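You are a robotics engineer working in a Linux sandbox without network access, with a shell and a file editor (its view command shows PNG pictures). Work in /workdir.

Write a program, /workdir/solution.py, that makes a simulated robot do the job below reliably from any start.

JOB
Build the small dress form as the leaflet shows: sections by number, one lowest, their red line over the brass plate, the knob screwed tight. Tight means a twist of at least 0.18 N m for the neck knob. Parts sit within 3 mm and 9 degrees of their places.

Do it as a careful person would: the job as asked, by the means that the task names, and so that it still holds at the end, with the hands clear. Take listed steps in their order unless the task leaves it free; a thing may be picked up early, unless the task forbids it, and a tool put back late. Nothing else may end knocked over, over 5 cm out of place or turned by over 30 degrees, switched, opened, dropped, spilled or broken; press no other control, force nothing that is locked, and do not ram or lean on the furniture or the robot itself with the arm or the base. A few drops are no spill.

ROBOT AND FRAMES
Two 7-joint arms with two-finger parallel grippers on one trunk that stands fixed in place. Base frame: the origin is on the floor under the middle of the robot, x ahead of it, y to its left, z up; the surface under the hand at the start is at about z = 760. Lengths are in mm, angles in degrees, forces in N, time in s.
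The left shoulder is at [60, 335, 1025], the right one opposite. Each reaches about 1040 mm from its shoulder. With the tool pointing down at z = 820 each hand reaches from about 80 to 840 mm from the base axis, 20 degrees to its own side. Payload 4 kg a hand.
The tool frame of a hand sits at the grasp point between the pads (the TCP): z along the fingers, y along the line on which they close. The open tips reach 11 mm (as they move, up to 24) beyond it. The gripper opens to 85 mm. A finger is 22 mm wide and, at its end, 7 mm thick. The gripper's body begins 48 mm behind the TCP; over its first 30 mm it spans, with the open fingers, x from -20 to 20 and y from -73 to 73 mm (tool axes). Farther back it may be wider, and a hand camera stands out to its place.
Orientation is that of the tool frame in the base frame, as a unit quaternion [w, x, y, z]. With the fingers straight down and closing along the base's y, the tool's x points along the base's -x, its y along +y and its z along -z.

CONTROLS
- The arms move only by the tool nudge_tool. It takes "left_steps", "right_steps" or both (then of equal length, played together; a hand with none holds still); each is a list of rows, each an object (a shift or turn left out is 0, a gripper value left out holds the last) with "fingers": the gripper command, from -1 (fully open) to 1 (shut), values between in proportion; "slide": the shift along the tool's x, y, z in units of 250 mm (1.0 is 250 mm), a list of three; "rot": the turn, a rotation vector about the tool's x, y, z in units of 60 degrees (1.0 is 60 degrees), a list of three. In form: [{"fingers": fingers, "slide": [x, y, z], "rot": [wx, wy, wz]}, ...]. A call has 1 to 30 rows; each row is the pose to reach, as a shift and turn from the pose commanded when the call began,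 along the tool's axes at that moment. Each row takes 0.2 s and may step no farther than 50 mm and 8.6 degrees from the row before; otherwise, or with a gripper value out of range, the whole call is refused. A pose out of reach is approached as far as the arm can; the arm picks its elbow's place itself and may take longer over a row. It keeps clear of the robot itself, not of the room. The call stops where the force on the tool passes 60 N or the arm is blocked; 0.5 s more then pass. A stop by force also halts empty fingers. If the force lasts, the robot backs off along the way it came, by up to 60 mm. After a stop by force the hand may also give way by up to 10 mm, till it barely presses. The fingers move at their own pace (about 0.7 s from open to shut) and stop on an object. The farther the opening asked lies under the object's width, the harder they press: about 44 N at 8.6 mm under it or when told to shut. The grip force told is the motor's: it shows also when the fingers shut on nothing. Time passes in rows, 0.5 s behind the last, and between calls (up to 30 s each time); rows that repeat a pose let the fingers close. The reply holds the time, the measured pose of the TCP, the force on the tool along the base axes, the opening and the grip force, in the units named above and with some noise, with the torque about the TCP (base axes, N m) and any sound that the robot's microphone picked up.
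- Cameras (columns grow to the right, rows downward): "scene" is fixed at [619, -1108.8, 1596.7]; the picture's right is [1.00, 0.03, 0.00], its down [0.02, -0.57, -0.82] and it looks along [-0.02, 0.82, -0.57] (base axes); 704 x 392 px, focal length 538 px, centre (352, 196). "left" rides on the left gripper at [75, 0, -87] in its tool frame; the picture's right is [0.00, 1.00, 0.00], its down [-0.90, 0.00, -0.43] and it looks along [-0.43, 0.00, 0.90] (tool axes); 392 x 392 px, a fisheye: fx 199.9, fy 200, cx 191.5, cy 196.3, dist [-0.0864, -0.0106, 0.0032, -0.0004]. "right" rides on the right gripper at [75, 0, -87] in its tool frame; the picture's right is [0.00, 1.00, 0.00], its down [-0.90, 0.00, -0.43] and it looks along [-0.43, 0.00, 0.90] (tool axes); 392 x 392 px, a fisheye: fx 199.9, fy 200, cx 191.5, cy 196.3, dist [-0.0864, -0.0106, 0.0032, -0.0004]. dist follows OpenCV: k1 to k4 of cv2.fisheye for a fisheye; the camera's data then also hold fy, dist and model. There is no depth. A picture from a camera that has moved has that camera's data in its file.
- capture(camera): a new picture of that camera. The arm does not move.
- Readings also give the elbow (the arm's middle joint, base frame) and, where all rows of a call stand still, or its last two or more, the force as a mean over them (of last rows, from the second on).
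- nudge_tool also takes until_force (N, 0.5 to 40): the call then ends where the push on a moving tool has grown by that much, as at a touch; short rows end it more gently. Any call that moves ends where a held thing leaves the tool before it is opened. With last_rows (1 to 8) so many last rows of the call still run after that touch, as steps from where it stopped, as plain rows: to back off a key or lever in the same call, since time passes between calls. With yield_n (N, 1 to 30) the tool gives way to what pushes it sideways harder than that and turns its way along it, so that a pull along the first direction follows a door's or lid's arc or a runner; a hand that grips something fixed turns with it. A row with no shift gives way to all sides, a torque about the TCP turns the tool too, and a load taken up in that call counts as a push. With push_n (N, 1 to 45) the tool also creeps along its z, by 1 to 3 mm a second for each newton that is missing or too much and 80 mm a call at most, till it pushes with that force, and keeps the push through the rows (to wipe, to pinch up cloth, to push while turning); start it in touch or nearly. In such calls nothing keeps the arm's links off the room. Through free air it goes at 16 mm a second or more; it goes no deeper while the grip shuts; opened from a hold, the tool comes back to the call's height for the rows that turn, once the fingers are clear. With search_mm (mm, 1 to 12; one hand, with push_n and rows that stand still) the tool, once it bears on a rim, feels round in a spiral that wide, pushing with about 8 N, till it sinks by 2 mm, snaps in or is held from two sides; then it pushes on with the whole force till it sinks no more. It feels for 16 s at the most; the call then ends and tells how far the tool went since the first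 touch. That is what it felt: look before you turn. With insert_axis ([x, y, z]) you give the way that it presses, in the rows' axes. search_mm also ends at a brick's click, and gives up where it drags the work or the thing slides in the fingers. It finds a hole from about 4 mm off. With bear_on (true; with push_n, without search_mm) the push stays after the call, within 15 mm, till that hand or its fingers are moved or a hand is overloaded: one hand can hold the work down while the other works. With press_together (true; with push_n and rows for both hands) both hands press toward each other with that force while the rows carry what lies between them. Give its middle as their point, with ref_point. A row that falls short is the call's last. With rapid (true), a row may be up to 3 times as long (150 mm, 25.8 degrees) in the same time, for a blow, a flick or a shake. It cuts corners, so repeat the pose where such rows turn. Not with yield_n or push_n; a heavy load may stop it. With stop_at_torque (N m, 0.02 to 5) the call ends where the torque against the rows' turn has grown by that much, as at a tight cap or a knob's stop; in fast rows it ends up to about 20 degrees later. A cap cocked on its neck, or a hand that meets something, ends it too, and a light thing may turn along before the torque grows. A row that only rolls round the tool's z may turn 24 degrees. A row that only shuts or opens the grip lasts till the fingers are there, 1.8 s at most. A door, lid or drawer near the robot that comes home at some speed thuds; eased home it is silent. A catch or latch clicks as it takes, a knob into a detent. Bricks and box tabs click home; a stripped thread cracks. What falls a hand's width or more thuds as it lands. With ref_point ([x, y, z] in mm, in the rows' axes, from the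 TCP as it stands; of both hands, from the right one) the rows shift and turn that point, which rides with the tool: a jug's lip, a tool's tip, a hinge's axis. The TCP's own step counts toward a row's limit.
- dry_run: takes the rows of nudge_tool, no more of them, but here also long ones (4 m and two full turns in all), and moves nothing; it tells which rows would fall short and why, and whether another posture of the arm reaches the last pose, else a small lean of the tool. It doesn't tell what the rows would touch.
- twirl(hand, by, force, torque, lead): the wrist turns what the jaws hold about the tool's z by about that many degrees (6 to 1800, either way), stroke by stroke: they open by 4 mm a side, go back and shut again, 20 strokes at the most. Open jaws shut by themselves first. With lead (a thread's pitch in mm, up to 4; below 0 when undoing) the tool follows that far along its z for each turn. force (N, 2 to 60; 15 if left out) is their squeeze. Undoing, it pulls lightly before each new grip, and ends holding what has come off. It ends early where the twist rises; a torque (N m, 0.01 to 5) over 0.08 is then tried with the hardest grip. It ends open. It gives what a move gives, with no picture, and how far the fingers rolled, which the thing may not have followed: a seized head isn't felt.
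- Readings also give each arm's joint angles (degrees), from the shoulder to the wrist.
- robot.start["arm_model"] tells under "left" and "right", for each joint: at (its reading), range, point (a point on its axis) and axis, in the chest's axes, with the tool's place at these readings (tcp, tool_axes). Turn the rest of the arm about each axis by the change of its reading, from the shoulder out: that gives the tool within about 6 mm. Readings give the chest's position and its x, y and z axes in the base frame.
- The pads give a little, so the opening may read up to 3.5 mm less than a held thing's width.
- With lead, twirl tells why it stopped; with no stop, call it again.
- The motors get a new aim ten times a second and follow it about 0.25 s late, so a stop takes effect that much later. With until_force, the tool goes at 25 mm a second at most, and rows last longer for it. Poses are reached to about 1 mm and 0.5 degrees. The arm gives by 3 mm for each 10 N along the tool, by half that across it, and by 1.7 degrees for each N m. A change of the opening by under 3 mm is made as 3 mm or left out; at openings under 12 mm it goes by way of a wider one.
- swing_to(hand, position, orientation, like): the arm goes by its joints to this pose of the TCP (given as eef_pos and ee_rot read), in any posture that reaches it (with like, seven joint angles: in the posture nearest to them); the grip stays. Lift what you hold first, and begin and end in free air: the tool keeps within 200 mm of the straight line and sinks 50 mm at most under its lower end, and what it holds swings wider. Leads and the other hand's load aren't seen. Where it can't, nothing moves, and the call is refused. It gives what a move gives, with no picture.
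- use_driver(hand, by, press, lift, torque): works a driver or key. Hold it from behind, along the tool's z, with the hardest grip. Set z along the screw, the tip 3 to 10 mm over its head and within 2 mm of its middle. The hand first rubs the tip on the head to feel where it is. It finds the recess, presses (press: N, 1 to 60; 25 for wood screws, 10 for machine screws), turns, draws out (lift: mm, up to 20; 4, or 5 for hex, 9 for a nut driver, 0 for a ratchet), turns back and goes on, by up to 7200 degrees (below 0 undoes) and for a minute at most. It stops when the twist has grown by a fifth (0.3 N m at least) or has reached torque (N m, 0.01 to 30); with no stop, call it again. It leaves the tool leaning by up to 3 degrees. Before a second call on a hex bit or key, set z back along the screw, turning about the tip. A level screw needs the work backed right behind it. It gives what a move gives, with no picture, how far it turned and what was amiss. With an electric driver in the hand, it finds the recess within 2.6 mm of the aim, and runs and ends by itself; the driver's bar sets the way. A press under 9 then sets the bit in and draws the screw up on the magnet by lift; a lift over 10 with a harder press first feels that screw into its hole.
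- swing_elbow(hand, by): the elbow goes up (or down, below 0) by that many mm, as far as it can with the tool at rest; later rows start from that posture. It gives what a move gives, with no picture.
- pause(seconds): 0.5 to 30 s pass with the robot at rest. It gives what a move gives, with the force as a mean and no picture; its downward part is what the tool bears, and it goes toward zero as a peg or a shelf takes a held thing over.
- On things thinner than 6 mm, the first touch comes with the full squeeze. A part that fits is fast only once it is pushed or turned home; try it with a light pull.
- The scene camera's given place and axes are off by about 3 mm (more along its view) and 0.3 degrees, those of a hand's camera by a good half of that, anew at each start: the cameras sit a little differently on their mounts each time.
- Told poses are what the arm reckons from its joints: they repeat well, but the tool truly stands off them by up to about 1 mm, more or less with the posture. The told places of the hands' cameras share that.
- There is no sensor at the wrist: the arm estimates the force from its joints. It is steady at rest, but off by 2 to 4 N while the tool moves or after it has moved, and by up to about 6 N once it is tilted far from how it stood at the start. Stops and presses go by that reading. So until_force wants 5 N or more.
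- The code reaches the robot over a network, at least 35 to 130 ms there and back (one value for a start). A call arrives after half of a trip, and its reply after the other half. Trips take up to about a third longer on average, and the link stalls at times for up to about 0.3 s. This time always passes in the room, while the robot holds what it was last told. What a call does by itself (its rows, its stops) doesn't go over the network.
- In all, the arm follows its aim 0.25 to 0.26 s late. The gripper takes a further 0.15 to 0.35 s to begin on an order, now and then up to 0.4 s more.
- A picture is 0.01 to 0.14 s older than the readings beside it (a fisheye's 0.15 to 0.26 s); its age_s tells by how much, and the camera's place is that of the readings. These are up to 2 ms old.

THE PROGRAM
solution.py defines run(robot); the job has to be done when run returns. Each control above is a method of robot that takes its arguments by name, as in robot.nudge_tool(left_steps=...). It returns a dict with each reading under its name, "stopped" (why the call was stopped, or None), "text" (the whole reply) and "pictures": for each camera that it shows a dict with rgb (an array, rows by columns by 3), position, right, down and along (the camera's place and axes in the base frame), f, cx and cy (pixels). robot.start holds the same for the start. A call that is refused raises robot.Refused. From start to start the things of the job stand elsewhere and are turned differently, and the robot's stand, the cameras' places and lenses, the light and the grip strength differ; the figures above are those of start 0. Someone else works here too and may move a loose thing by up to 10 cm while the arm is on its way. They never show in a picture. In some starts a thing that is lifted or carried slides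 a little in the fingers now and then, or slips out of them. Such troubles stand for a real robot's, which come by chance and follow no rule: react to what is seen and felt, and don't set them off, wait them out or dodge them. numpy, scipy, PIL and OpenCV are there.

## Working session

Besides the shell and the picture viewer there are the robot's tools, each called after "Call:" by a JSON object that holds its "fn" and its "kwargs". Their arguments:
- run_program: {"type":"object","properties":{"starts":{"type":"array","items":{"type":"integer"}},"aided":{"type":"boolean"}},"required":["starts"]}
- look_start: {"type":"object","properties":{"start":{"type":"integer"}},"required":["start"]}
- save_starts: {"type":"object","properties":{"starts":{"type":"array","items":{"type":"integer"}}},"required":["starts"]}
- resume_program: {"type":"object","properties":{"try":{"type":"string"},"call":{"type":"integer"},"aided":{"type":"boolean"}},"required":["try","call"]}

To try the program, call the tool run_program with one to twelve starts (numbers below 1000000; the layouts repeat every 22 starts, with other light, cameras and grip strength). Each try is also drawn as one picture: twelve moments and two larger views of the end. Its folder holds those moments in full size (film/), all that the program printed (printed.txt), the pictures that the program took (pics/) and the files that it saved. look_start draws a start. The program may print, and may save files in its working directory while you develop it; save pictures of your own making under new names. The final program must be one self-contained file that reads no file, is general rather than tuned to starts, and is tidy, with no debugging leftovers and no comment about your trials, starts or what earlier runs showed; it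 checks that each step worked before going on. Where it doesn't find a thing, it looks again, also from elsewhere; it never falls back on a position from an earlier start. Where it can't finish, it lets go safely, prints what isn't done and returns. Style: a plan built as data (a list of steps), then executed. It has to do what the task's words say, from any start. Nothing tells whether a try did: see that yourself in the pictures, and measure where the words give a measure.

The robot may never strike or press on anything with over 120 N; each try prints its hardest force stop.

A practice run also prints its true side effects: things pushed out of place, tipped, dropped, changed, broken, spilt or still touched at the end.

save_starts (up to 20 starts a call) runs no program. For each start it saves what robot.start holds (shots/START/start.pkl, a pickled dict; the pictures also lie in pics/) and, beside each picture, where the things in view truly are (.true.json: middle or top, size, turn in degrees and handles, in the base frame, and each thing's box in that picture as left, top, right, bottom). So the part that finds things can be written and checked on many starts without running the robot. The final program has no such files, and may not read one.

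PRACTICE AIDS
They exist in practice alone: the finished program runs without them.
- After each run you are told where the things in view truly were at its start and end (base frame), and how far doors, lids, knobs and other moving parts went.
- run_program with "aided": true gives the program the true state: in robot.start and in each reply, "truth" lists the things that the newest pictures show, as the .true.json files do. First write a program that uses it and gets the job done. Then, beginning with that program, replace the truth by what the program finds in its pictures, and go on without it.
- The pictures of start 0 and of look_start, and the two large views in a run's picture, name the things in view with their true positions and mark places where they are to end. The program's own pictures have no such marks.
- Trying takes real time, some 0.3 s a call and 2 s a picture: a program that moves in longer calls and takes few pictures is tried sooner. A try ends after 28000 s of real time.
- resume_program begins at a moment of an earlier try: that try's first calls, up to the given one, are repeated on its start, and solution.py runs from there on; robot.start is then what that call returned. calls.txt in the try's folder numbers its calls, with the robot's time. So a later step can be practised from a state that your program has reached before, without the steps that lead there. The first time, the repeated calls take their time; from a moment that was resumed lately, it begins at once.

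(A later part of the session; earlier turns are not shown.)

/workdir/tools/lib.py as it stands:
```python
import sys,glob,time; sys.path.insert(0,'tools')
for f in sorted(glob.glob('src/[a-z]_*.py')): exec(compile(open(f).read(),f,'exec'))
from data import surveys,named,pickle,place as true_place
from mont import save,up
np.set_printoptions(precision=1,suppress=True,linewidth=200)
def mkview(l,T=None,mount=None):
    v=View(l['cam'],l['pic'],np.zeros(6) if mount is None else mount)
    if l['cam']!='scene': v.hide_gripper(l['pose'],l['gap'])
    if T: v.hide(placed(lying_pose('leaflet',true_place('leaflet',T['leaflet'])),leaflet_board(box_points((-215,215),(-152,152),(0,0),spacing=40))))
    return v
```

```bash
cd /workdir && cat src/g_job.py
```

```text
# ---------------------------------------------------------------- the job

Step = namedtuple("Step", "action thing")
PLAN = [
    Step("survey", "table"),
    Step("insert", "pole"),
    *(Step("thread", name) for name in STACK),
    Step("screw", "knob"),
    Step("withdraw", "hands"),
]
ATTEMPTS = 6
STROKE = 100                # how far the knob is turned with one grip
STROKE_OPENING = 40
DESCENT = 1.25 * STROKE / 360       # of the knob in one stroke
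TWIST_ALLOWANCE = 6.5       # tightening the knob takes the pole clockwise through its play in the socket


def spiral(pitch, rings):
    """Offsets at which to try a hole: the middle first, then ring by ring."""
    return [np.zeros(3)] + [ring * pitch * direction(angle) for ring in range(1, rings + 1)
                            for angle in np.arange(0, 360, 60 / ring)]


class Job:
    def __init__(self, robot):
        self.planner = Planner(robot.start)
        self.hands = Hands(robot, self.planner)
        self.eyes = Eyes(robot, self.planner, self.hands)
        self.places = self.planner.places
        self.move = None        # the move under way
        self.wrench = None      # the move that has set the knob on the stud
        self.last_seen = {}     # where to begin looking for a part that was lost
        self.missed = {}        # where a close look has failed to show a part

    # ---- picking and carrying

    def choose(self, name):
        if name not in self.places:
            self.eyes.search(name, self.last_seen.get(name))
        moves = self.planner.moves(name, self.hands.joints)
        if not moves:
            self.last_seen[name] = self.places.pop(name)[:2]
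            raise Trouble(f"the {name} is out of reach")
        return min(moves, key=lambda move: move.cost + self.hands.change_cost(move.side))

    def corrected(self, hand, move):
        """The move fitted to where a close look shows its part, or None if it needs planning anew."""
        name, before = move.name, self.places[move.name]
        self.last_seen[name] = before[:2]
        if not self.eyes.notice(self.eyes.view(hand), name):
            if np.linalg.norm(self.missed.get(name, np.inf) - before[:2]) < 6:
                self.places[name] = before
                return move     # it does not show from here, but a search has found it at this place again
            self.missed[name] = self.places.pop(name, before)[:2]
            return None
        change = self.places[name] - before
        if np.linalg.norm(change[:2]) > 12 or abs(change[2]) > 10:
            return None
        correction = lying_pose(name, self.places[name]) @ np.linalg.inv(lying_pose(name, before))
        pick = self.planner.visit(hand.side, list(correction @ move.pick.poses), move.grasp.opening, [name], hand.joints)
        return pick and move._replace(pick=pick)

    def take(self, hand, move):
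        tool = move.pick.poses[1]
        hand.go_freely(shifted(tool, 32 * Z), opening=move.grasp.opening)
        if hand.feel(tool) and hand.pose[2, 3] > tool[2, 3] + 3:
            raise Trouble(f"the fingers met something over the {move.name}")
        hand.grip(0)
        self.check_grip(hand, move)
        del self.places[move.name]
        hand.load = placed(move.grasp.held, part_points(move.name))

    @staticmethod
    def holds(hand, move):
        return abs(hand.gap - move.grasp.width) < np.clip(move.grasp.width / 4, 2, 7)

    def check_grip(self, hand, move):
        if not self.holds(hand, move):
            raise Trouble(f"the {move.name} is not between the fingers")

    def let_go(self, hand, move, away):
        hand.grip(move.grasp.opening)
        hand.load = hand.load[:0]
        hand.go_freely(away)
        hand.grip(85)
        self.move = None

    def set_down(self, hand, move, tool):
        hand.go_freely(shifted(tool, 15 * Z))
        hand.feel(shifted(tool, -2 * Z))
        self.check_grip(hand, move)
        self.places[move.name] = place_of(move.name, tool @ move.grasp.held)
        self.let_go(hand, move, shifted(tool, HOVER * Z))

    def drag(self, hand, move):
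        *way, down, away = move.pick.poses[1:]
        hand.pass_freely(traced(way, 12, 3.5)[1:])
        self.check_grip(hand, move)
        hand.feel(down)
        self.places[move.name] = place_of(move.name, down @ move.grasp.held)
        self.let_go(hand, move, away)

    def fetch(self, name):
        """Brings a part over the foot, by way of a handier place if need be.  Gives the hand and its move."""
        for _ in range(10):
            move = self.choose(name)
            hand = self.hands.ready(move.side)
            hand.travel(move.pick)
            self.move = move = self.corrected(hand, move)
            if not move:
                continue
            self.take(hand, move)
            if move.kind == "drag":
                self.drag(hand, move)
                continue
            hand.go_freely(move.pick.poses[-1], step=15)
            self.check_grip(hand, move)
            hand.travel(move.place)
            self.check_grip(hand, move)
            if move.kind == "mount":
                return hand, move
            self.set_down(hand, move, move.place.poses[1])
        raise Trouble(f"the {name} could not be brought to the foot")

    def recover(self):
        """Brings the working hand back to free air, and lays what it holds back where it came from."""
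        move = self.move
        if not move:
            return
        hand = self.hands[move.side]
        hand.aim = hand.pose
        self.last_seen[move.name] = (hand.pose @ move.grasp.held)[:2, 3]
        at_place = move.place and np.linalg.norm(hand.pose[:2, 3] - move.place.poses[0][:2, 3]) < 25
        top = (move.place if at_place else move.pick).poses[0][2, 3]
        above = shifted(hand.aim, max(top - hand.aim[2, 3], 0) * Z)
        if len(hand.load) and self.holds(hand, move) and move.kind != "drag":
            hand.go_freely(above, step=10)
            hand.travel(move.pick)
            self.set_down(hand, move, move.pick.poses[1])
        else:
            self.places.pop(move.name, None)
            self.let_go(hand, move, above)

    # ---- the steps

    def survey(self, _):
        self.eyes.survey()

    def lower(self, hand, move, held, mouth, slack, pecks):
        """Lowers a part to its seat, trying other offsets where it stops at the mouth and other turns below it.

        The slack is how far the part's height in the hand may be off.  Tells whether a seat was felt.
        """
        seat, pecks, twists = move.target[2, 3], iter(pecks), iter((4, -4, 0, 8, -8, 2, -2, 12, -12, 0))
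        offset, twist = next(pecks), 0

        def tool(height):
            part = swivelled(move.target, twist, move.target[:3, 3])
            return shifted(part, offset + (height - seat) * Z) @ np.linalg.inv(held)

        hand.go_freely(tool(mouth + slack + 2), step=15)
        while True:
            touched = hand.feel(tool(seat - slack - 4))
            self.check_grip(hand, move)
            height = (hand.pose @ held)[2, 3]
            if height < seat + slack:
                return touched
            at_mouth = height > mouth - slack - 2
            clear = tool(height + 4)
            offset, twist = (next(pecks, None), twist) if at_mouth else (offset, next(twists, None))
            if offset is None or twist is None:
                raise Trouble(f"the {move.name} does not go in")
            hand.through(np.concatenate([between(hand.aim, clear, 10, 7), between(clear, tool(height + 4), 10, 7)]))

    def insert(self, name):
        hand, move = self.fetch(name)
        mouth = SOCKET_TOP + SHAPES[name].length / 2
        if not self.lower(hand, move, move.grasp.held, mouth, 11, spiral(1.8, 4)):
            raise Trouble(f"the {name} found no socket")
        self.planner.built.append(name)
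        self.let_go(hand, move, shifted(hand.aim, -HOVER * hand.aim[:3, 2]))

    def thread(self, name):
        hand, move = self.fetch(name)
        held = self.eyes.in_hand(hand, name, move.grasp.held)
        if not self.lower(hand, move, held, STUD_TIP, 7, spiral(3, 2)):
            raise Trouble(f"the {name} found no seat")
        if name in SECTIONS:
            seated = frame(turn(Z, self.places["foot"][2] + TWIST_ALLOWANCE), (hand.pose @ held)[:3, 3] + 0.5 * Z)
            hand.go(seated @ np.linalg.inv(held))
        self.planner.built.append(name)
        self.let_go(hand, move, shifted(hand.aim, (move.place.poses[-1][2, 3] - hand.aim[2, 3]) * Z))

    def start_knob(self):
        """Sets the knob on the stud, where it sinks lower than beside its hole, and gives it a first turn."""
        hand, move = self.fetch("knob")
        release = np.linalg.inv(self.eyes.in_hand(hand, "knob", move.grasp.held))
        wound_back = swivelled(move.target, STROKE / 2, move.target[:3, 3])

        def rest(offset, start):
            tool = shifted(wound_back, offset) @ release
            hand.go_freely(shifted(hand.aim, max(tool[2, 3] + start - hand.aim[2, 3], 0) * Z))
            hand.go_freely(shifted(tool, start * Z))
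            touched = hand.feel(shifted(tool, -2 * Z), force=6, step=3)
            self.check_grip(hand, move)
            return hand.pose[2, 3] - tool[2, 3] if touched else np.nan

        beside = 6.5 * (wound_back @ release)[:3, 1]
        on_tip = np.nanmax([rest(beside, 22), rest(-beside, 22), -np.inf])
        for offset in spiral(3, 2) if on_tip > 0 else ():
            if 2 < on_tip - rest(offset, on_tip + 4) < 6:
                break
        else:
            raise Trouble("the knob does not go onto the stud")
        axis = move.target[:3, 3] + offset
        self.wrench = move._replace(target=frame(move.target[:3, :3], axis))
        hand.go(swivelled(hand.aim, -STROKE / 2, axis))
        hand.go(swivelled(hand.aim, -STROKE / 2, axis))
        self.planner.built.append("knob")
        self.let_go(hand, move, shifted(hand.aim, 45 * Z))

    def knob_height(self, hand):
        """How far the knob is above its seat, felt with the tips of the shut fingers."""
        axes = (self.wrench.target @ np.linalg.inv(self.wrench.grasp.held))[:3, :3]
        tips = np.array([-11 * (axes[2, 0] > 0.1), 0, tip_reach(0)])
        tool = frame(axes, self.wrench.target[:3, 3] + SHAPES["knob"].height * Z - axes @ tips)
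        hand.go_freely(shifted(hand.aim, (tool[2, 3] + 18 - hand.aim[2, 3]) * Z))
        hand.go_freely(shifted(tool, 18 * Z))
        hand.grip(0)
        touched = hand.feel(shifted(tool, -6 * Z), force=6, step=3)
        height = hand.pose[2, 3] - tool[2, 3]
        hand.go_freely(shifted(tool, 18 * Z))
        hand.grip(STROKE_OPENING)
        if not touched:
            raise Trouble("the knob is not on the stud")
        return height

    def turn_knob(self, hand, height, strokes):
        """Turns the knob with the hardest grip, following it down from its height."""
        move, angles = self.wrench, np.linspace(STROKE / 2, -STROKE / 2, 13)
        for stroke in range(strokes):
            knob = shifted(move.target, max(height - stroke * DESCENT, 0.5) * Z)
            arc = np.array([swivelled(knob, angle, knob[:3, 3]) for angle in angles]) @ np.linalg.inv(move.grasp.held)
            hand.pass_freely(arc[::-1] if stroke else between(hand.aim, arc[0], 20, 7), STROKE_OPENING)
            hand.through(arc, 0)
            self.check_grip(hand, move)
        hand.grip(STROKE_OPENING)

    def screw(self, name):
        """Turns the knob till it is down on the neck and further strokes only slip."""
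        if name not in self.planner.built:
            self.start_knob()
        hand = self.hands[self.wrench.side]
        height = self.knob_height(hand)
        for _ in range(6):
            self.turn_knob(hand, height, max(int(height / DESCENT) + 1, 5))
            before, height = height, self.knob_height(hand)
            if before - height < 0.7:
                if height > 2.5:
                    break
                return hand.go_freely(shifted(hand.aim, 50 * Z))
        raise Trouble("the knob does not screw down")

    def withdraw(self, _):
        for hand in self.hands.values():
            hand.park()

    def perform(self, step):
        """Does a step, trying again after trouble.  Tells whether it worked."""
        for _ in range(ATTEMPTS):
            try:
                self.recover()
                getattr(self, step.action)(step.thing)
                return True
            except Trouble as trouble:
                print(f"Trouble at '{step.action} {step.thing}': {trouble}.")
        return False


def run(robot):
    job = Job(robot)
    for done, step in enumerate(PLAN):
        if not job.perform(step):
            job.perform(PLAN[-1])
            print("Not done:", ", ".join(f"{action} {thing}" for action, thing in PLAN[done:-1]))
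            return
    print("The dress form is built.")
```

```bash
cd /workdir && cat src/e_see.py
```

```text
# ---------------------------------------------------------------- how the things look

# A cue is a set of points on a thing, in its own frame.  With a pattern, the picture's values there should
# follow that pattern.  Without, the points come in pairs, and the first of a pair should have the higher value,
# by about the contrast or more; alternatives to a pair are combined.
Cue = namedtuple("Cue", "channel points pattern contrast combine", defaults=(None, 0.1, np.max))

TOP_FACES = {"hem": (44, 28.5), "hip": (41.8, 27.5), "belly": (33.7, 23.2), "waist": (32, 22.8),
             "rib": (36.3, 25.3), "bust": (41.5, 24.1), "shoulder": (26.5, 15.3)}
DIGITS = {      # strokes, from the hole's middle
    "hem": [(15, 3.8), (19.2, 6.4), (19.2, -6.1), (14.7, -6.1), (23.6, -6.1)],
    "hip": [(15.2, 3.3), (16.5, 5.6), (19, 6.3), (21.7, 5.4), (22.5, 3), (21.3, 0.5), (16.5, -3.5), (15.2, -6),
            (23.5, -6)],
    "belly": [(15, 3.8), (16.5, 5.7), (19, 6.3), (21.7, 5.4), (22.4, 3.2), (21, 0.8), (18, 0.3), (21.3, -0.5),
              (22.8, -3), (21.8, -5.4), (19, -6.3), (16.3, -5.6), (15, -3.5)],
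    "waist": [(21.2, -6.7), (21.2, 6.5), (20, 6.3), (14.5, -3), (24, -3)],
    "rib": [(22.7, 6.2), (16.3, 6.2), (15.8, 0.3), (19.5, 1.7), (22, 0.6), (23, -2.2), (22, -5.2), (19, -6.3),
            (16.3, -5.5), (15.2, -3.8)],
    "bust": [(22.3, 4.5), (19.5, 6.3), (16.7, 5), (15.3, 0), (16.3, -4.7), (19, -6.3), (21.8, -5.2), (22.8, -2.3),
             (22, 0.5), (19.5, 1.6), (15.8, -0.5)],
    "shoulder": [(13, 4.3), (19.3, 4.3), (16.8, -0.5), (15.7, -5)],
}
HOLE = 11.0


def grid_points(xs, ys, z):
    return np.stack(np.meshgrid(xs, ys, [z]), -1).reshape(-1, 3)


def outline(half_x, half_y, z, power=2.0, margin=1.8, count=36):
    """Pairs of points inside and outside a superellipse."""
    ring = direction((np.arange(count) + 0.5) * 360 / count)
    ring /= (np.abs(ring) ** power).sum(1, keepdims=True) ** (1 / power)
    normal = np.sign(ring) * np.abs(ring) ** (power - 1) / (half_x, half_y, 1)
    normal *= margin / np.linalg.norm(normal, axis=1, keepdims=True)
    edge = ring * (half_x, half_y, 0) + z * Z
    return np.array([[edge - normal], [edge + normal]])


def hole_cue(z):
    points = grid_points(*[np.linspace(-8.4, 8.4, 13)] * 2, z)
    return Cue("light", points, -np.prod(1 + np.tanh((HOLE / 2 - np.abs(points[:, :2])) / 1.2), axis=1))


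def digit_cue(name):
    corners = np.array(DIGITS[name])
    ink = np.linspace(corners[:-1], corners[1:], 12).reshape(-1, 2)
    points = grid_points(*[np.arange(low - 2.5, high + 3, 1.4) for low, high in zip(ink.min(0), ink.max(0))],
                         SHAPES[name].height)
    distance = np.linalg.norm(points[:, None, :2] - ink, axis=2).min(1)
    return Cue("light", points, -np.exp(-(distance / 1.9) ** 2))


def silhouette_cue(radius, levels, power, contrast):
    """A dark prism ends against the table with its lower edge on one side and its upper edge on the other."""
    rims = [outline(radius, radius, z, power, 2.5)[::-1] for z in levels]
    return Cue("light", np.concatenate(rims, axis=1), None, contrast)


def pole_cues():
    """Its top is greyer than the table on both sides and beyond its ends; its collar stands out from it."""
    top = np.linspace(-119, 109, 30)[:, None] * Z - 5 * X
    ends = grid_points([-5], (-2.5, 0, 2.5), 0)
    rim = 12.5 * direction(np.array([105, 125, 235, 255])) + COLLAR_AT * Z
    return [Cue("grey", np.array([[top - 2.5 * Y, top + 2.5 * Y], [top - 9 * Y, top + 9 * Y]]), None, 0.15, np.min),
            Cue("grey", np.array([[np.vstack([ends - 119 * Z, ends + 109 * Z])],
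                                  [np.vstack([ends - 127 * Z, ends * (0, 3, 0) + 126 * Z])]])),
            Cue("edge", np.array([[rim, rim], [rim + 16 * Z, rim - 16 * Z]]), None, 0.05, np.min)]


def pole_tips_cue():
    tips = np.vstack([grid_points([-5], (-2.5, 0, 2.5), -123), grid_points([-2], (-1.2, 0, 1.2), 122.5)])
    beyond = 2 * np.sign(tips) * Z
    return Cue("grey", np.array([[tips - beyond], [tips + beyond]]), None, 0.4)


def leaflet_board(points):
    """Points on the leaflet's board, given across it and up it from its middle."""
    _, width, height = SHAPES["leaflet"]
    up = np.array([0, LEAFLET_LEAN, height]) / np.hypot(LEAFLET_LEAN, height)
    return points[..., :1] * X + points[..., 1:2] * up + (0, (LEAFLET_LEAN - width) / 2, height / 2)


@lru_cache(maxsize=None)
def cues_of(name):
    length, _, height = SHAPES[name]
    if name in SECTIONS:
        return [hole_cue(height), digit_cue(name), Cue("yellow", outline(*TOP_FACES[name], height, 2.4), None, 0.08)]
    if name == "neck":
        return [hole_cue(height), Cue("yellow", outline(11.7, 11.7, height))]
    if name in ("spacer", "block"):
        return [hole_cue(height), silhouette_cue(length / 2, (1, height), 2 if name == "spacer" else 20, 0.15)]
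    if name == "foot":
        return [hole_cue(height), silhouette_cue(63, (1, 7), 2, 0.3),
                Cue("yellow", outline(15, 7.5, 17, 8, 2.5, 24) - 43 * Y, None, 0.25)]
    if name == "knob":
        return [silhouette_cue(length / 2, (1, 15), 2, 0.3)]
    if name == "pole":
        return pole_cues()
    narrow, wide = (leaflet_board(outline(length / 2, 148, 0, 12, margin)) for margin in (6, 25))
    return [Cue("grey", wide), Cue("grey", narrow), Cue("busy", wide, None, 0.02)]


# ---------------------------------------------------------------- pictures

class View:
    """A picture with its camera.  Whatever hides the table is blanked out."""

    def __init__(self, camera, picture, mount):
        self.camera, self.picture, self.mount = camera, picture, mount
        self.told_axes = np.array([picture["right"], picture["down"], picture["along"]], float)
        red, green, blue = np.log(picture["rgb"].astype(np.float32) + 12).transpose(2, 0, 1)
        edge = sum(ndimage.gaussian_gradient_magnitude(layer, 0.7) for layer in (green, blue - red))
        self.channels = {"light": green, "grey": cv2.GaussianBlur(blue - red, (0, 0), 0.6),
                         "yellow": 2 * green - 1.5 * blue, "edge": edge, "busy": cv2.GaussianBlur(edge, (0, 0), 3)}
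        self.fisheye = picture.get("model") == "fisheye"
        if self.fisheye:
            rows, columns = np.indices(green.shape)
            self.blank(np.hypot(rows - rows.mean(), columns - columns.mean()) > 0.49 * len(rows))

    @property
    def position(self):
        return self.picture["position"] + self.mount[:3] @ self.told_axes

    @property
    def axes(self):
        return Rotation.from_rotvec(self.mount[3:] @ self.told_axes).apply(self.told_axes)

    def blank(self, mask):
        for layer in self.channels.values():
            layer[mask] = np.nan

    def hide(self, points):
        """Blanks out what lies behind the convex body that these points span."""
        mask = np.zeros(self.picture["rgb"].shape[:2], np.uint8)
        pixels = np.clip(np.stack(self.project(points), -1), -2000, 2000)
        cv2.fillConvexPoly(mask, cv2.convexHull(pixels.round().astype(np.int32)), 1)
        self.blank(mask > 0)

    def hide_gripper(self, pose, gap):
        tip, pad = tip_reach(gap), gap / 2
        finger = box_points((-12, 12), (pad - 0.5, pad + 8), (tip - 38, tip + 1))
        lever = np.vstack([box_points((-16, 16), (pad + 2, pad + 24), (tip - 56, tip - 36)),
                           box_points((-18, 18), (8, 70), (-78, -57))])
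        for body in (finger, lever, box_points((-20, 20), (0, 45), (-80, -53))):
            self.hide(placed(pose, body))
            self.hide(placed(pose, body * (1, -1, 1)))

    def project(self, points):
        x, y, z = np.moveaxis(((points - self.position) @ self.axes.T).astype(np.float32), -1, 0)
        if self.fisheye:
            radius = np.hypot(x, y) + 1e-6
            angle = np.minimum(np.arctan2(radius, z), 1.5)
            k1, k2, k3, k4 = map(float, self.picture["dist"])
            square = angle * angle
            scale = angle * (1 + square * (k1 + square * (k2 + square * (k3 + square * k4)))) / radius
        else:
            scale = 1 / np.maximum(z, 1)
        focal_x, focal_y = float(self.picture["f"]), float(self.picture.get("fy", self.picture["f"]))
        return float(self.picture["cx"]) + focal_x * scale * x, float(self.picture["cy"]) + focal_y * scale * y

    def sample(self, channel, points):
        """Values at points (any number of rows of them); NaN where they are not seen."""
        columns, rows = self.project(points.reshape(len(points), -1, 3))
        values = cv2.remap(self.channels[channel], columns, rows, cv2.INTER_LINEAR, borderValue=np.nan)
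        return values.reshape(points.shape[:-1])

    def sharpness(self, points):
        """Pixels to a square mm of a level face."""
        offset = self.position - points
        return self.picture["f"] ** 2 * offset[..., 2] / np.linalg.norm(offset, axis=-1) ** 3

    def agreement(self, cue, poses):
        """How well a cue is borne out for each pose of its thing: 1 at best, and less if much of it is hidden."""
        values = self.sample(cue.channel, placed(poses, cue.points.reshape(-1, 3)))
        if cue.pattern is None:
            high, low = np.moveaxis(values.reshape(len(poses), *cue.points.shape[:-1]), 1, 0)
            steps = cue.combine(high - low, axis=1)
            steps /= np.hypot(steps, cue.contrast)
            return np.nansum(steps, 1) / np.maximum(np.isfinite(steps).sum(1), 0.7 * steps.shape[1])
        seen = np.isfinite(values)
        count = np.maximum(seen.sum(1, keepdims=True), 1)
        values, pattern = np.exp(np.nan_to_num(values)) * seen, cue.pattern * seen
        level = values.sum(1, keepdims=True) / count + 1
        values, pattern = (values / level - 1) * seen, (pattern - pattern.sum(1, keepdims=True) / count) * seen
        spread = np.sqrt(((values ** 2).sum(1) + 0.03 ** 2 * count[:, 0]) * (pattern ** 2).sum(1)) + 1e-6
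        return (values * pattern).sum(1) / spread * np.minimum(seen.mean(1) / 0.6, 1)

    def score(self, cues, poses):
        agreements = np.array([self.agreement(cue, poses) for cue in cues])
        return 0.6 * agreements.mean(0) + 0.4 * agreements.min(0)


def climbed(score, start, steps, rounds=4):
    """The best values near the start, and their score, by a search with shrinking steps."""
    moves = np.array(list(product(*[(0, -step, step) if step else (0,) for step in steps])))
    best = np.array(start, float)
    for _ in range(rounds):
        for _ in range(6):
            scores = score(best + moves)
            best += moves[scores.argmax()]
            if scores.argmax() == 0:
                break
        moves = moves / 2
    return best, scores.max()


def scores_of(views, name, places):
    """How well the views show the thing at each of some places close together."""
    poses = lying_pose(name, places.T)
    return np.average([view.score(cues_of(name), poses) for view in views], axis=0,
                      weights=[view.sharpness(poses[0, :3, 3]) for view in views])


def fitted(views, name, place, steps, rounds=4):
    """The place near a guess at which the thing suits the views best, and its score."""
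    return climbed(lambda places: scores_of(views, name, places), place, steps, rounds)


# ---------------------------------------------------------------- finding things

Sighting = namedtuple("Sighting", "name place score weight view")
HOLED = STACK + ("foot", "block")
SURE = 0.7      # the score from which a sighting is believed


def dark_spots(view, size, z, on_table):
    """Middles of the dark spots of about this size on the level z; if asked, only those in bright surroundings."""
    reach = 1.3 * (view.position[2] - z)
    steps = np.arange(-reach, reach, size / 7)
    points = grid_points(view.position[0] + steps, view.position[1] + steps, z).reshape(len(steps), -1, 3)
    light = view.sample("light", points)
    ring = np.zeros((13, 13), np.uint8)
    cv2.circle(ring, (6, 6), 6, 1)
    smooth = cv2.blur(np.nan_to_num(light, nan=9), (3, 3))
    around = cv2.erode(smooth, ring)
    depth = np.where(np.isnan(light), 0, around - smooth)
    spots = (depth == cv2.dilate(depth, np.ones((11, 11), np.uint8))) & (depth > 0.17)
    if on_table:
        spots &= cv2.filter2D(smooth, -1, ring / ring.sum()) > np.nanpercentile(view.channels["light"], 85) - 0.6
    return points[spots]


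def sightings_in(view, least=0.55):
    """The things with a hole, and the knob, as far as they show in one view."""
    found = []
    for names, size, z in ((HOLED, HOLE, TABLE + 23), (("knob",), 28, TABLE + 10)):
        for spot in dark_spots(view, size, z, on_table="knob" in names):
            guesses = []
            for name in names:
                top = z if name == "knob" else TABLE + SHAPES[name].height
                x, y, _ = view.position + (spot - view.position) * (top - view.position[2]) / (z - view.position[2])
                places = np.array([(x, y, yaw) for yaw in range(0, 360, 6)])
                scores = scores_of([view], name, places)
                guesses.append((scores.max(), name, places[scores.argmax()]))
            fits = [(*fitted([view], name, place, (1, 1, 3 * (name != "knob"))), name)
                    for score, name, place in sorted(guesses, key=lambda guess: -guess[0])[:4] if score > least - 0.2]
            place, score, name = max(fits, key=lambda fit: fit[1], default=(None, 0, None))
            if score > least:
                found.append(Sighting(name, place, score, view.sharpness(spot), view))
    return found


def settled(sightings):
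    """For each thing, the sightings that agree on its place, the best first.  No two things share a place."""
    def worth(sighting):
        return sighting.weight * (sighting.score - 0.55) ** 2

    sightings = sorted(sightings, key=worth, reverse=True)
    groups = [[other for other in sightings if other.name == one.name
               and np.linalg.norm(other.place[:2] - one.place[:2]) < 10] for one in sightings]
    found, taken = {}, []
    for group in sorted(groups, key=lambda group: -sum(map(worth, group))):
        name, place, score, weight, _ = group[0]
        if name not in found and score > SURE and weight > 0.17 and clearance(lying_pose(name, place)[None, :3, 3], taken) > 6:
            found[name] = group
            taken += solids_of(name, place)
    return found


def calibrate(groups, mounts):
    """Corrects the hand cameras' mounts so that all sightings of each thing fall on one place."""
    count = 12 + 2 * len(groups)
    rows = [np.diag(1 / np.tile([1.8] * 3 + [np.radians(0.2)] * 3, 2)) @ np.eye(12, count)]
    values = [-rows[0][:, :12] @ np.concatenate([mounts[side] for side in SIDES])]
    for i, group in enumerate(groups):
        for name, place, score, weight, view in group:
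            if score > SURE and name != "knob":
                sight = np.append(place[:2], TABLE + SHAPES[name].height) - view.position
                onto_level = (np.eye(3) - np.outer(sight, Z) / sight[2])[:2]
                row, first = np.zeros((2, count)), 6 * SIDES.index(view.camera)
                row[:, first:first + 6] = -onto_level @ np.vstack([view.axes, np.cross(view.axes, sight)]).T
                row[:, 12 + 2 * i:14 + 2 * i] = np.eye(2)
                noise = np.hypot(0.6, 0.3 / np.sqrt(weight))
                rows.append(row / noise)
                values.append(place[:2] / noise)
    rows, values = np.vstack(rows), np.concatenate(values)
    guess = np.linalg.lstsq(rows, values)[0]
    changes = optimize.least_squares(lambda x: rows @ x - values, guess, lambda x: rows, loss="soft_l1").x
    for side, change in zip(SIDES, changes[:12].reshape(2, 6)):
        mounts[side] += change


def sharpest(views, name, place, count):
    """The views that show most of a thing in most detail."""
    points = placed(lying_pose(name, place), part_points(name))[None]
    detail = [(np.isfinite(view.sample("light", points)) * view.sharpness(points)).mean() for view in views]
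    return [views[i] for i in np.argsort(detail)[::-1][:count] if detail[i] > 0.4 * max(detail)]


def squared(views, name, place):
    """The place of a round part, turned to the edges of its square hole."""
    steps = np.arange(-11, 11.1, 0.5)
    points = grid_points(steps, steps, SHAPES[name].height).reshape(len(steps), -1, 3)
    fourfold = 0
    for view in views:
        light = view.sample("light", placed(lying_pose(name, place), points))
        slope = ndimage.gaussian_filter(light, 1.5, (0, 1)) + 1j * ndimage.gaussian_filter(light, 1.5, (1, 0))
        slope = np.nan_to_num(slope[np.linalg.norm(points[..., :2], axis=2) < 8.5])
        fourfold += np.sum(np.abs(slope) * np.exp(4j * np.angle(slope)))
    return place + (0, 0, np.angle(fourfold, deg=True) / 4) if name in ROUND else place


def find_pole(views):
    """Place and score of the pole: the best of the grey streaks on the table, either way round."""
    pitch = 2.5
    xs, ys = np.arange(150, 1200, pitch), np.arange(-750, 750, pitch)
    points = grid_points(xs, ys, TABLE + 15).reshape(len(ys), len(xs), 3)
    streaks, weights = np.zeros((2, len(ys), len(xs)), np.float32)
    for view in views:
        grey = view.sample("grey", points)
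        weight = np.isfinite(grey) * view.sharpness(points) ** 2
        ridges = cv2.morphologyEx(np.nan_to_num(grey, nan=9), cv2.MORPH_TOPHAT, np.ones((8, 8), np.uint8))
        streaks += weight * np.minimum(ridges, 0.3)
        weights += weight
    streaks /= weights + 0.003
    guesses, reach = [], int(120 / pitch)
    for yaw in range(0, 180, 3):
        line = np.zeros((2 * reach + 1,) * 2, np.float32)
        end = reach * direction(yaw)[:2]
        cv2.line(line, np.round(reach - end).astype(int).tolist(), np.round(reach + end).astype(int).tolist(), 1)
        response = cv2.filter2D(streaks, -1, line / line.sum())
        guesses.append((response.max(), *points.reshape(-1, 3)[response.argmax(), :2], yaw))
    fits = []
    for _, x, y, yaw in sorted(guesses, reverse=True)[:5]:
        chosen = sharpest(views, "pole", (x, y, yaw), 4)
        for heading in (yaw, yaw + 180) if chosen else ():
            offsets = grid_points(np.arange(-72, 73, 4), (-3, 0, 3), 0) @ turn(Z, heading).T
            places = offsets + (x, y, heading)
            start = places[scores_of(chosen, "pole", places).argmax()]
            fits.append(fitted(chosen, "pole", start, (3, 3, 1.5), 4))
    if not fits:
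        return None, 0
    place, score = max(fits, key=lambda fit: fit[1])
    places = place + np.arange(-8, 8.1, 0.5)[:, None] * direction(place[2])
    tips = sum(view.agreement(pole_tips_cue(), lying_pose("pole", places.T)) for view in sharpest(views, "pole", place, 2))
    return places[np.argmax(tips - 0.005 * np.linalg.norm(places - place, axis=1))], score


def place_scores(views, name, cues):
    """A function that tells how well the views bear out these cues of a thing, for each of some places."""
    return lambda places: np.mean([view.score(cues, lying_pose(name, places.T)) for view in views], axis=0)


def find_leaflet(views):
    """Place and score of the leaflet, which stands facing the robot's side of the table."""
    cues = cues_of("leaflet")
    places = np.array(list(product(range(600, 1100, 30), range(-600, 700, 30), range(-150, -29, 10))), float)
    starts = places[np.argsort(-place_scores(views, "leaflet", cues[:1])(places))[:12]]
    place, score = max((climbed(place_scores(views, "leaflet", cues), start, (12, 12, 4)) for start in starts),
                       key=lambda fit: fit[1])
    return climbed(place_scores(views, "leaflet", cues[:2]), place, (6, 6, 2))[0], score


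def shift_seen(view, cues, pose):
    """The level shift from a pose at which a thing suits the view best, and its score."""
    def scores(shifts):
        return view.score(cues, frame(np.tile(np.eye(3), (len(shifts), 1, 1)), shifts) @ pose)

    starts = grid_points(*[np.arange(-12, 12.1, 1.5)] * 2, 0)
    return climbed(scores, starts[scores(starts).argmax()], (1, 1, 0))
```

```bash
cd /workdir && cat src/f_eyes.py; cat tools/dev.py; cat tools/res.py; cat tools/ed.py; cat tools/v8.py; ls tools runs
```

```text
# ---------------------------------------------------------------- keeping track of the things

SURVEY = [(400, 320), (640, 320), (880, 320), (880, 80), (640, 80), (400, 80),
          (400, -160), (640, -160), (880, -160), (880, -400), (640, -400), (400, -400)]
CROSSWISE = [((520, -120), -110), ((520, -120), 110), ((520, 120), -110), ((520, 120), 110)]   # bring out a camera's error
OVERVIEW = [(780, -250), (780, 250), (600, 0), (900, 0)]
LOOSE = ("foot", "block", "pole") + STACK + ("knob",)
SYMMETRY = {"spacer": 90, "neck": 90, "block": 90, "knob": 1e-3}


class Eyes:
    """Finds the things with the cameras and keeps the planner's places up to date."""

    def __init__(self, robot, planner, hands):
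        self.robot, self.planner, self.hands = robot, planner, hands
        self.places = planner.places
        self.mounts = {camera: np.zeros(6) for camera in SIDES + ("scene",)}

    def view(self, hand, picture=None):
        view = View(hand.side, picture or hand.picture(), self.mounts[hand.side])
        view.hide_gripper(hand.pose, hand.gap)
        return view

    def masked(self, view):
        """The view without the leaflet's pictures and without the form."""
        board = leaflet_board(box_points((-215, 215), (-152, 152), (0, 0), spacing=40))
        view.hide(placed(lying_pose("leaflet", self.places["leaflet"]), board))
        if self.planner.built:
            foot = lying_pose("foot", self.places["foot"])
            view.hide(placed(foot, ring_points(132, 132, (0, 12))))
            view.hide(placed(foot, ring_points(16, 16, (0, STUD_TIP - TABLE))))
            for name in self.planner.built[1:]:
                view.hide(placed(shifted(foot, (seat_height(name) - TABLE) * Z), part_points(name)))
        return view

    def look_at(self, xy, distance=280, turned=0):
        """A view of a spot on the table from above, or None if no camera gets there."""
        options = self.planner.lookouts(np.append(xy, TABLE + 23), distance, turned)
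        side, visit = min(options, default=(None, None), key=lambda option: self.hands.effort(*option))
        if side is None:
            return None
        hand = self.hands.ready(side)
        hand.travel(visit)
        return self.view(hand)

    def survey(self):
        """Finds the leaflet from high up, then everything else from closer."""
        start = self.robot.start["pictures"]
        scene = View("scene", start["scene"], self.mounts["scene"])
        views = [self.view(self.hands[side], start[side]) for side in SIDES]
        self.hands.lift()
        for count, xy in enumerate(OVERVIEW, 1):
            views += filter(None, [self.look_at(xy, 450)])
            if count >= 2:
                place, score = find_leaflet(views + [scene])
                if score > 0.24:
                    break
        else:
            raise Trouble("the leaflet was not found")
        self.places["leaflet"] = place
        for xy in SURVEY:
            if clearance(np.array([[*xy, TABLE]]), solids_of("leaflet", place)) > -40:
                views += filter(None, [self.look_at(xy)])
        views += filter(None, [self.look_at(xy, turned=turned) for xy, turned in CROSSWISE])
        self.places["leaflet"], _ = climbed(place_scores(views, "leaflet", cues_of("leaflet")[1:2]), place, (3, 3, 1))
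        views = [self.masked(view) for view in views]
        groups = settled([sighting for view in views for sighting in sightings_in(view)])
        calibrate(list(groups.values()), self.mounts)
        for name, (best, *_) in groups.items():
            chosen = sharpest(views, name, best.place, 3)
            self.places[name] = squared(chosen, name, fitted(chosen, name, best.place, (1, 1, 2))[0])
        place, score = find_pole(views)
        if score > 0.45:
            self.places["pole"] = place
        for name in LOOSE:
            if name not in self.places:
                self.search(name)
        self.planner.known_table = [place[:2] for place in self.places.values()]

    def note(self, name, place):
        """Takes a new place for a thing, and forgets whatever was thought to lie there."""
        if name in self.places:
            old = self.places[name][2]
            place = np.append(place[:2], old + wrapped(place[2] - old, SYMMETRY.get(name, 360)))
        for other in LOOSE[3:]:
            if other in self.places and clearance(np.append(self.places[other][:2], TABLE)[None], solids_of(name, place)) < 0:
                del self.places[other]
        self.places[name] = place

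    def notice(self, view, wanted):
        """Brings the places up to date from a close view.  Tells whether it shows the wanted thing."""
        view, seen = self.masked(view), False
        fixed = self.planner.built + ["foot"] if self.planner.built else []
        for name, (best, *_) in settled([one for one in sightings_in(view) if one.name not in fixed]).items():
            shift = np.linalg.norm(best.place[:2] - self.places[name][:2]) if name in self.places else 100
            if best.weight > (0.6 if shift < 6 else 0.25) and shift < 140 and (name == wanted or best.score > 0.8):
                self.note(name, squared([view], name, best.place))
                seen |= name == wanted
        if wanted == "pole":
            place, score = find_pole([view])
            if score <= 0.45 and "pole" in self.places:     # the gripper may hide its collar
                place, score = climbed(place_scores([view], "pole", cues_of("pole")[:2]), self.places["pole"], (3, 3, 1.5))
            seen = score > 0.45
            if seen:
                self.note("pole", place)
        return seen

    def search(self, name, near=None):
        """Looks for a thing, first where it was last, then all over the table from several sides."""
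        spots = np.array(SURVEY, float)
        if near is not None:
            spots = np.vstack([near, spots[np.argsort(np.linalg.norm(spots - near, axis=1))]])
        for offset, turned in (((0, 0), 0), ((110, -110), 50)):
            for xy in spots + offset:
                view = self.look_at(xy, turned=turned)
                if view and self.notice(view, name):
                    return
        raise Trouble(f"the {name} was not found")

    def in_hand(self, hand, name, held):
        """The pose in the tool frame of the part in the hand, corrected for any slide between the pads."""
        view, pose = self.view(hand), hand.pose @ held
        view.hide(placed(pose, grid_points((-6, 6), (-6, 6), 0)))
        shift, score = shift_seen(view, cues_of(name), pose)
        if score < 0.35:
            raise Trouble(f"the {name} does not lie right in the hand")
        across = hand.pose[:3, 1]
        return np.linalg.inv(hand.pose) @ shifted(pose, shift - (shift @ across) * across)


# ======== development logging (not part of the final program)
import pickle,sys as _sys
NAMES={'form foot':'foot','form pole':'pole','hem spacer':'spacer','form neck':'neck','neck knob':'knob','leaflet':'leaflet','pole block':'block',**{n+' section':n for n in SECTIONS}}
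np.set_printoptions(precision=1,suppress=True,linewidth=200)
LOG=[]; TR={}; NOW={}; OUT=open('log.txt','w'); CALLS=[0]
def log(*a): print(*a,file=OUT,flush=True)
def stack():
    f=_sys._getframe(2); o=[]
    while f:
        if f.f_code.co_name in ('survey','search','corrected','take','set_down','drag','recover','lower','in_hand','let_go','park','screw','travel','thread','insert','rest','turn_knob','knob_height','start_knob'): o.append(f.f_code.co_name)
        f=f.f_back
    return '<'.join(o[:2])
def tplace(n,t): return np.array([*t['centre'][:2],t['yaw']-(90 if n=='pole' else 0)],float)
_call=Hand.call
def call(self,control,**a):
    r=_call(self,control,**a); s=self.side; CALLS[0]+=1
    if control=='capture':
        c=a['camera']; NOW.clear(); NOW.update({NAMES.get(t['name'],t['name']):t for t in r.get('truth') or []}); TR.update(NOW)
        LOG.append(dict(tag=stack(),cam=c,pic=r['pictures'][c],truth=r.get('truth'),pose=self.pose,gap=self.gap,clock=self.readings['clock'],places={k:v.copy() for k,v in self.planner.places.items()},built=list(self.planner.built),mounts={k:v.copy() for k,v in JOB[0].eyes.mounts.items()},move=JOB[0].move and (JOB[0].move.name,JOB[0].move.grasp.held)))
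        log('   #%d pic %d'%(CALLS[0],len(LOG)-1),stack())
    else:
        log('   #%d'%CALLS[0],f"{r['clock']:.0f}",s[0],control[:5],stack(),self.pose[:3,3],'F',self.force,'gap',self.gap,self.readings[s+'_gripper_force'],'J',self.joints.round().astype(int),(r['stopped'] or '')[:70])
    return r
Hand.call=call
JOB=[None]
def wrap(cls,name,after):
    f=getattr(cls,name)
    def g(self,*a,**k):
        r=f(self,*a,**k); after(self,r,*a); return r
    setattr(cls,name,g)
def err(n,p):
    if n not in TR: return '?'
    e=p-tplace(n,TR[n]); e[2]=wrapped(e[2],SYMMETRY.get(n,360)); return e
wrap(Job,'__init__',lambda s,r,*a:JOB.__setitem__(0,s))
wrap(Job,'choose',lambda s,m,n:log('MOVE',m.name,m.kind,m.side,np.round(lean_of(m.grasp.pose))))
wrap(Eyes,'survey',lambda s,r:log('SURVEY',' '.join(f'{n[:4]}{err(n,p)}' for n,p in s.places.items())))
wrap(Eyes,'notice',lambda s,r,v,n:log('NOTICE',n,r,err(n,s.places[n]) if n in s.places else '', 'wrong:',[(k,err(k,p)) for k,p in s.places.items() if k in NOW and np.abs(err(k,p)).max()>7]))
def _ih(s,held,hand,n,old):
    p=hand.pose@held; q=hand.pose@old; h=SHAPES[n].height
    log('INHAND',n,'change',(p[:3,3]-q[:3,3])@turn(Z,lean_of(hand.pose)[0]),round(wrapped(heading_of(p[:3,0])-heading_of(q[:3,0])),1),'err',err(n,place_of(n,p)),n in NOW and (round(p[2,3]+h/2-TR[n]['centre'][2],1),TR[n]['tilt']))
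wrap(Eyes,'in_hand',_ih)
_rp=shift_seen
def shift_seen(*a):
    r=_rp(*a); log('REFIT score %.2f'%r[1]); return r
wrap(Job,'lower',lambda s,o,hand,m,held,*a:log('SEATED',m.name,o,(hand.pose@held)[:3,3]-m.target[:3,3]))
def _after(s,r,n):
    h=[h for h in s.hands.values() if not h.parked][0]; h.picture(); log('AFTER',n,[(k,NOW[k]['centre'],NOW[k]['yaw'],NOW[k]['tilt']) for k in (n,'pole','foot') if k in NOW])
if DEV_AFTER: wrap(Job,'thread',_after); wrap(Job,'insert',_after)
_T=Trouble.__init__
def _ti(self,*a): log('TROUBLE',*a); _T(self,*a)
Trouble.__init__=_ti
_run=run
def run(robot):
    try: _run(robot)
    finally: pickle.dump(LOG,open('shots.pkl','wb'))
wrap(Job,'knob_height',lambda s,r,h:(DEV_AFTER and h.picture(),log('KNOB height %.1f'%r,[(k,NOW[k]['centre'],NOW[k]['yaw'],NOW[k]['tilt']) for k in ('knob','pole') if k in NOW])))

class Proxy:
    def __init__(s,robot,start): s.__dict__.update(r=robot,start=start)
    def __getattr__(s,k): return getattr(s.r,k)
def resumed(robot,run,layout,entry=-1):
    st=pickle.load(open(f'/workdir/shots/{layout}/start.pkl','rb')); st.update({k:v for k,v in robot.start.items() if k!='pictures'})
    L=pickle.load(open(f'/workdir/runs/{run}/shots.pkl','rb')); e=L[entry]
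    for l in L: TR.update({NAMES.get(t['name'],t['name']):t for t in l['truth'] or []})
    job=Job(Proxy(robot,st)); job.places.update(e['places']); job.planner.built+=e['built']
    for k,v in e['mounts'].items(): job.eyes.mounts[k][:]=v
    job.planner.known_table=[p[:2] for p in max(L,key=lambda l:len(l['places']))['places'].values()]
    for h in job.hands.values(): h.parked=abs(abs(h.pose[1,3])-PARK[1])<5 and abs(h.pose[0,3]-PARK[0])<5
    return job
def run(robot):
    try: run1(robot)
    finally: pickle.dump(LOG,open('shots.pkl','wb'))
def show(h,*names):
    h.picture(); print('TRUE',[(n,NOW[n]['centre'],NOW[n]['yaw'],NOW[n]['tilt']) for n in names if n in NOW])
def sub(f,a,b):
    f='/workdir/src/'+f if '/' not in f else f
    s=open(f).read(); assert s.count(a)==1,(f,s.count(a),a); open(f,'w').write(s.replace(a,b))
exec(open('/workdir/tools/lib.py').read())
NAMES={'form foot':'foot','form pole':'pole','hem spacer':'spacer','form neck':'neck','neck knob':'knob','leaflet':'leaflet','pole block':'block',**{n+' section':n for n in SECTIONS}}
def crop(s,pt,r=40,k=4,gain=1):
    v=View(s['cam'],s['pic'],s['mounts'][s['cam']]); c,w=v.project(np.array([pt],float)); c,w=int(c[0]),int(w[0])
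    im=np.pad(s['pic']['rgb'],((r,r),(r,r),(0,0)))[w:w+2*r,c:c+2*r]
    return cv2.resize(np.clip(im*float(gain),0,255).astype(np.uint8),None,fx=k,fy=k,interpolation=cv2.INTER_CUBIC)
if __name__=='__main__':
  L=pickle.load(open('runs/025_start2/shots.pkl','rb'))
  ims=[]
  for i in range(19,28):
    s=L[i]; t=[t for t in s['truth'] if t['name']=='hem spacer']
    if t: ims.append(crop(s,np.array(t[0]['centre'])+10*Z,gain=2.2)); print(i,s['tag'],t[0]['yaw'])
  ims=(ims+[ims[0]*0]*8)[:8]
  cv2.imwrite('view/a.png',np.vstack([np.hstack(ims[:4]),np.hstack(ims[4:])])[...,::-1])
runs:
002_start1
004_start1
005_start1
006_start1
007_start2
008_start2
009_start2
010_start2
011_start2
012_start2
013_start2
014_start12
015_start12
016_start12
017_start12
018_start12
019_start12
020_start0
020_start9
021_start0
021_start9
022_start1
022_start10
022_start11
022_start13
022_start17
022_start20
022_start3
022_start4
022_start5
022_start7
023_start11
023_start2
023_start3
023_start9
024_start2
025_start2
026_start11
026_start2
026_start3
026_start9
027_start2
028_start2
029_start2
030_start2
031_start2
032_start2
033_start0
033_start1
033_start11
033_start4
033_start5
033_start9

tools:
cam.py
data.py
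dev.py
e1.py
e2.py
e3.py
e4.py
e5.py
e6.py
e7.py
e8.py
e9.py
ed.py
emu.py
explib.py
kin.py
lay.py
lib.py
means.pkl
model2.py
mont.py
res.py
rows.pkl
t1.py
t2.py
t3.py
t4.py
v1.py
v10.py
v2.py
v3.py
v4.py
v5.py
v6.py
v7.py
v8.py
v9.py
x1.py
x2.py
x3.py
x4.py
x5.py
x6.py
x7.py
x8.py
x9.py
x_dev.py
```

View /workdir/start0/pics/000_scene.png

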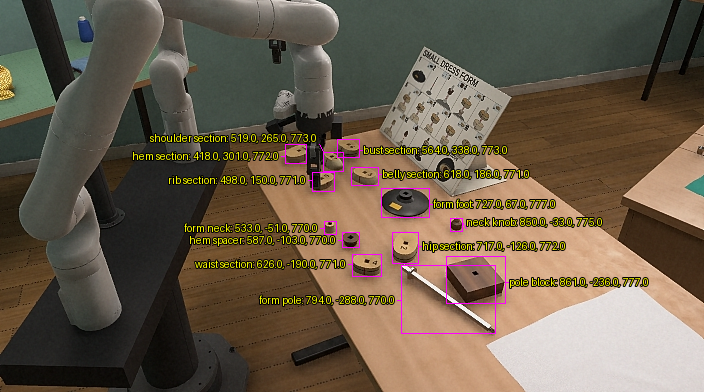

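```bash
cd /workdir && grep -v '^   #' runs/033_start0/log.txt | cut -c1-220 | head -120
```

```text
SURVEY leaf[ 1.1  0.4 -0.2] foot[-0.2  1.  -0.5] spac[-0.8  1.2 -0.8] rib[-0.5  1.4  2.6] bell[-0.5  1.4 -0.8] wais[ 0.3  1.3 -0.9] knob[-0.7  1.3  0. ] neck[0.1 1.  0.5] hip[ 0.7  1.2 -0.8] bust[2.2 2.8 1.1] bloc[1.3 0.
MOVE pole stage right [136. -20.]
NOTICE pole True [-0.5  1.6  0. ] wrong: []
MOVE pole mount right [-30.   0.]
NOTICE pole True [-1.4  2.1  0.6] wrong: []
SEATED pole True [ 0.6 -0.1 -2.3]
MOVE spacer mount right [29. 55.]
NOTICE spacer False [0.1 1.2 0.8] wrong: []
NOTICE spacer True [-0.1  1.1 -1.4] wrong: []
MOVE spacer mount right [47. 55.]
NOTICE spacer False [-0.1  1.1 -1.4] wrong: []
REFIT score 0.52
INHAND spacer change [-3.7  0.   0. ] 0.0 err [-1.5 -2.7 -4.2] (np.float64(2.1), 0)
SEATED spacer True [-2.3 -3.2  1.4]
MOVE hem stage right [43. 25.]
NOTICE hem True [-0.5  1.4 -0.2] wrong: []
MOVE hem mount left [-30.  55.]
NOTICE hem True [-1.7 -0.1 -1.5] wrong: []
REFIT score 0.69
INHAND hem change [-0. -0.  0.] 0.0 err [-1.3  2.3  0. ] (np.float64(-0.4), 0)
SEATED hem True [-0.2  0.7 -0.1]
MOVE hip stage right [75.  0.]
NOTICE hip True [-0.2  0.7 -1.1] wrong: []
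MOVE hip mount left [-30.  55.]
NOTICE hip True [-2.6 -0.9 -1.8] wrong: [('knob', array([-14.1,  -3.2,   0. ]))]
REFIT score 0.69
INHAND hip change [-0.1 -0.  -0. ] 0.0 err [-1.   1.5 -1.3] (np.float64(-0.3), 0)
SEATED hip True [-0.7  0.6 -2.2]
MOVE belly stage left [-34.  25.]
NOTICE belly True [-2.1 -0.1 -1.5] wrong: [('knob', array([-14.1,  -3.2,   0. ]))]
MOVE belly mount left [-30.  55.]
NOTICE belly True [-2.6 -0.8 -0.6] wrong: [('knob', array([-14.1,  -3.2,   0. ]))]
REFIT score 0.89
INHAND belly change [-0.7 -0.  -0. ] 0.0 err [-1.4  2.1  0.1] (np.float64(-0.1), 0)
SEATED belly True [0.1 0.2 0.4]
MOVE waist mount left [-18.  55.]
NOTICE waist True [-1.7 -1.4 -1.1] wrong: [('knob', array([-14.1,  -3.2,   0. ]))]
REFIT score 0.77
INHAND waist change [-0.6 -0.   0. ] 0.0 err [-1.9  1.3 -1. ] (np.float64(0.4), 0)
SEATED waist True [ 0.2 -0.4  0.2]
MOVE rib mount left [46. 55.]
NOTICE rib True [-0.5 -3.5  2. ] wrong: [('knob', array([-14.1,  -3.2,   0. ]))]
REFIT score 0.80
INHAND rib change [ 1.3 -0.  -0. ] 0.0 err [-1.7  2.4  1.1] (np.float64(-1.2), 4)
TROUBLE the rib does not go in
MOVE rib mount left [45. 55.]
NOTICE rib True [-0.8 -3.3  1. ] wrong: [('knob', array([-14.1,  -3.2,   0. ]))]
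REFIT score 0.84
INHAND rib change [ 1.1 -0.   0. ] 0.0 err [-1.7  1.5  2. ] (np.float64(-0.4), 0)
SEATED rib True [-0.2  2.5 -0.4]
MOVE bust mount left [-50.  55.]
NOTICE bust True [-0.2  1.7  1.4] wrong: [('knob', array([-14.1,  -3.2,   0. ]))]
REFIT score 0.81
INHAND bust change [-1.4 -0.  -0. ] 0.0 err [-0.3  3.8  1.8] (np.float64(0.8), 0)
TROUBLE the bust does not go in
MOVE bust mount left [-51.  55.]
NOTICE bust True [0.2 2.5 0.4] wrong: [('knob', array([-14.1,  -3.2,   0. ]))]
REFIT score 0.77
INHAND bust change [-1.4 -0.  -0. ] 0.0 err [-0.2  3.8  1. ] (np.float64(1.9), 0)
TROUBLE the bust does not go in
MOVE bust mount left [-51.  55.]
NOTICE bust True [-0.6  2.5  1.5] wrong: [('knob', array([-14.1,  -3.2,   0. ]))]
REFIT score 0.77
INHAND bust change [-0.5 -0.   0. ] 0.0 err [1.2 4.4 2. ] (np.float64(1.3), 0)
SEATED bust True [3.5 0.7 0.7]
MOVE shoulder mount left [-53.  55.]
NOTICE shoulder True [-2.3  1.4 -1.5] wrong: [('knob', array([-14.1,  -3.2,   0. ]))]
REFIT score 0.85
INHAND shoulder change [-0.5 -0.  -0. ] 0.0 err [-2.8  2.4 -0.2] (np.float64(0.4), 0)
SEATED shoulder True [2.3 3.2 0.9]
MOVE neck mount left [-83.  55.]
NOTICE neck True [-0.6  1.   0.1] wrong: [('knob', array([-14.1,  -3.2,   0. ]))]
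REFIT score 0.74
INHAND neck change [-2.5 -0.  -0. ] 0.0 err [-3.7  0.7  0.1] (np.float64(0.4), 1)
SEATED neck True [ 4.1  0.6 -0.6]
MOVE knob stage left [ 0. 45.]
NOTICE knob True [-2.  -2.6  0. ] wrong: []
MOVE knob stage left [ 0. 45.]
NOTICE knob True [-2.  -1.5  0. ] wrong: []
MOVE knob mount left [-10.  25.]
NOTICE knob True [-0.9 -2.3 -0. ] wrong: []
REFIT score 0.76
INHAND knob change [ 0.6 -0.   0. ] 0.0 err [-0.1  1.  -0. ] (np.float64(1.3), 0)
KNOB height 7.0 [('knob', [727.0, 67.0, 1064.0], -92.0, 0), ('pole', [732.0, 70.0, 892.0], 141.0, 0)]
KNOB height -0.4 [('knob', [727.0, 67.0, 1064.0], -92.0, 0), ('pole', [732.0, 70.0, 892.0], 141.0, 0)]
TROUBLE the knob is not on the stud
TROUBLE the knob is not on the stud
TROUBLE the knob is not on the stud
TROUBLE the knob is not on the stud
TROUBLE the knob is not on the stud
TROUBLE the knob is not on the stud
```

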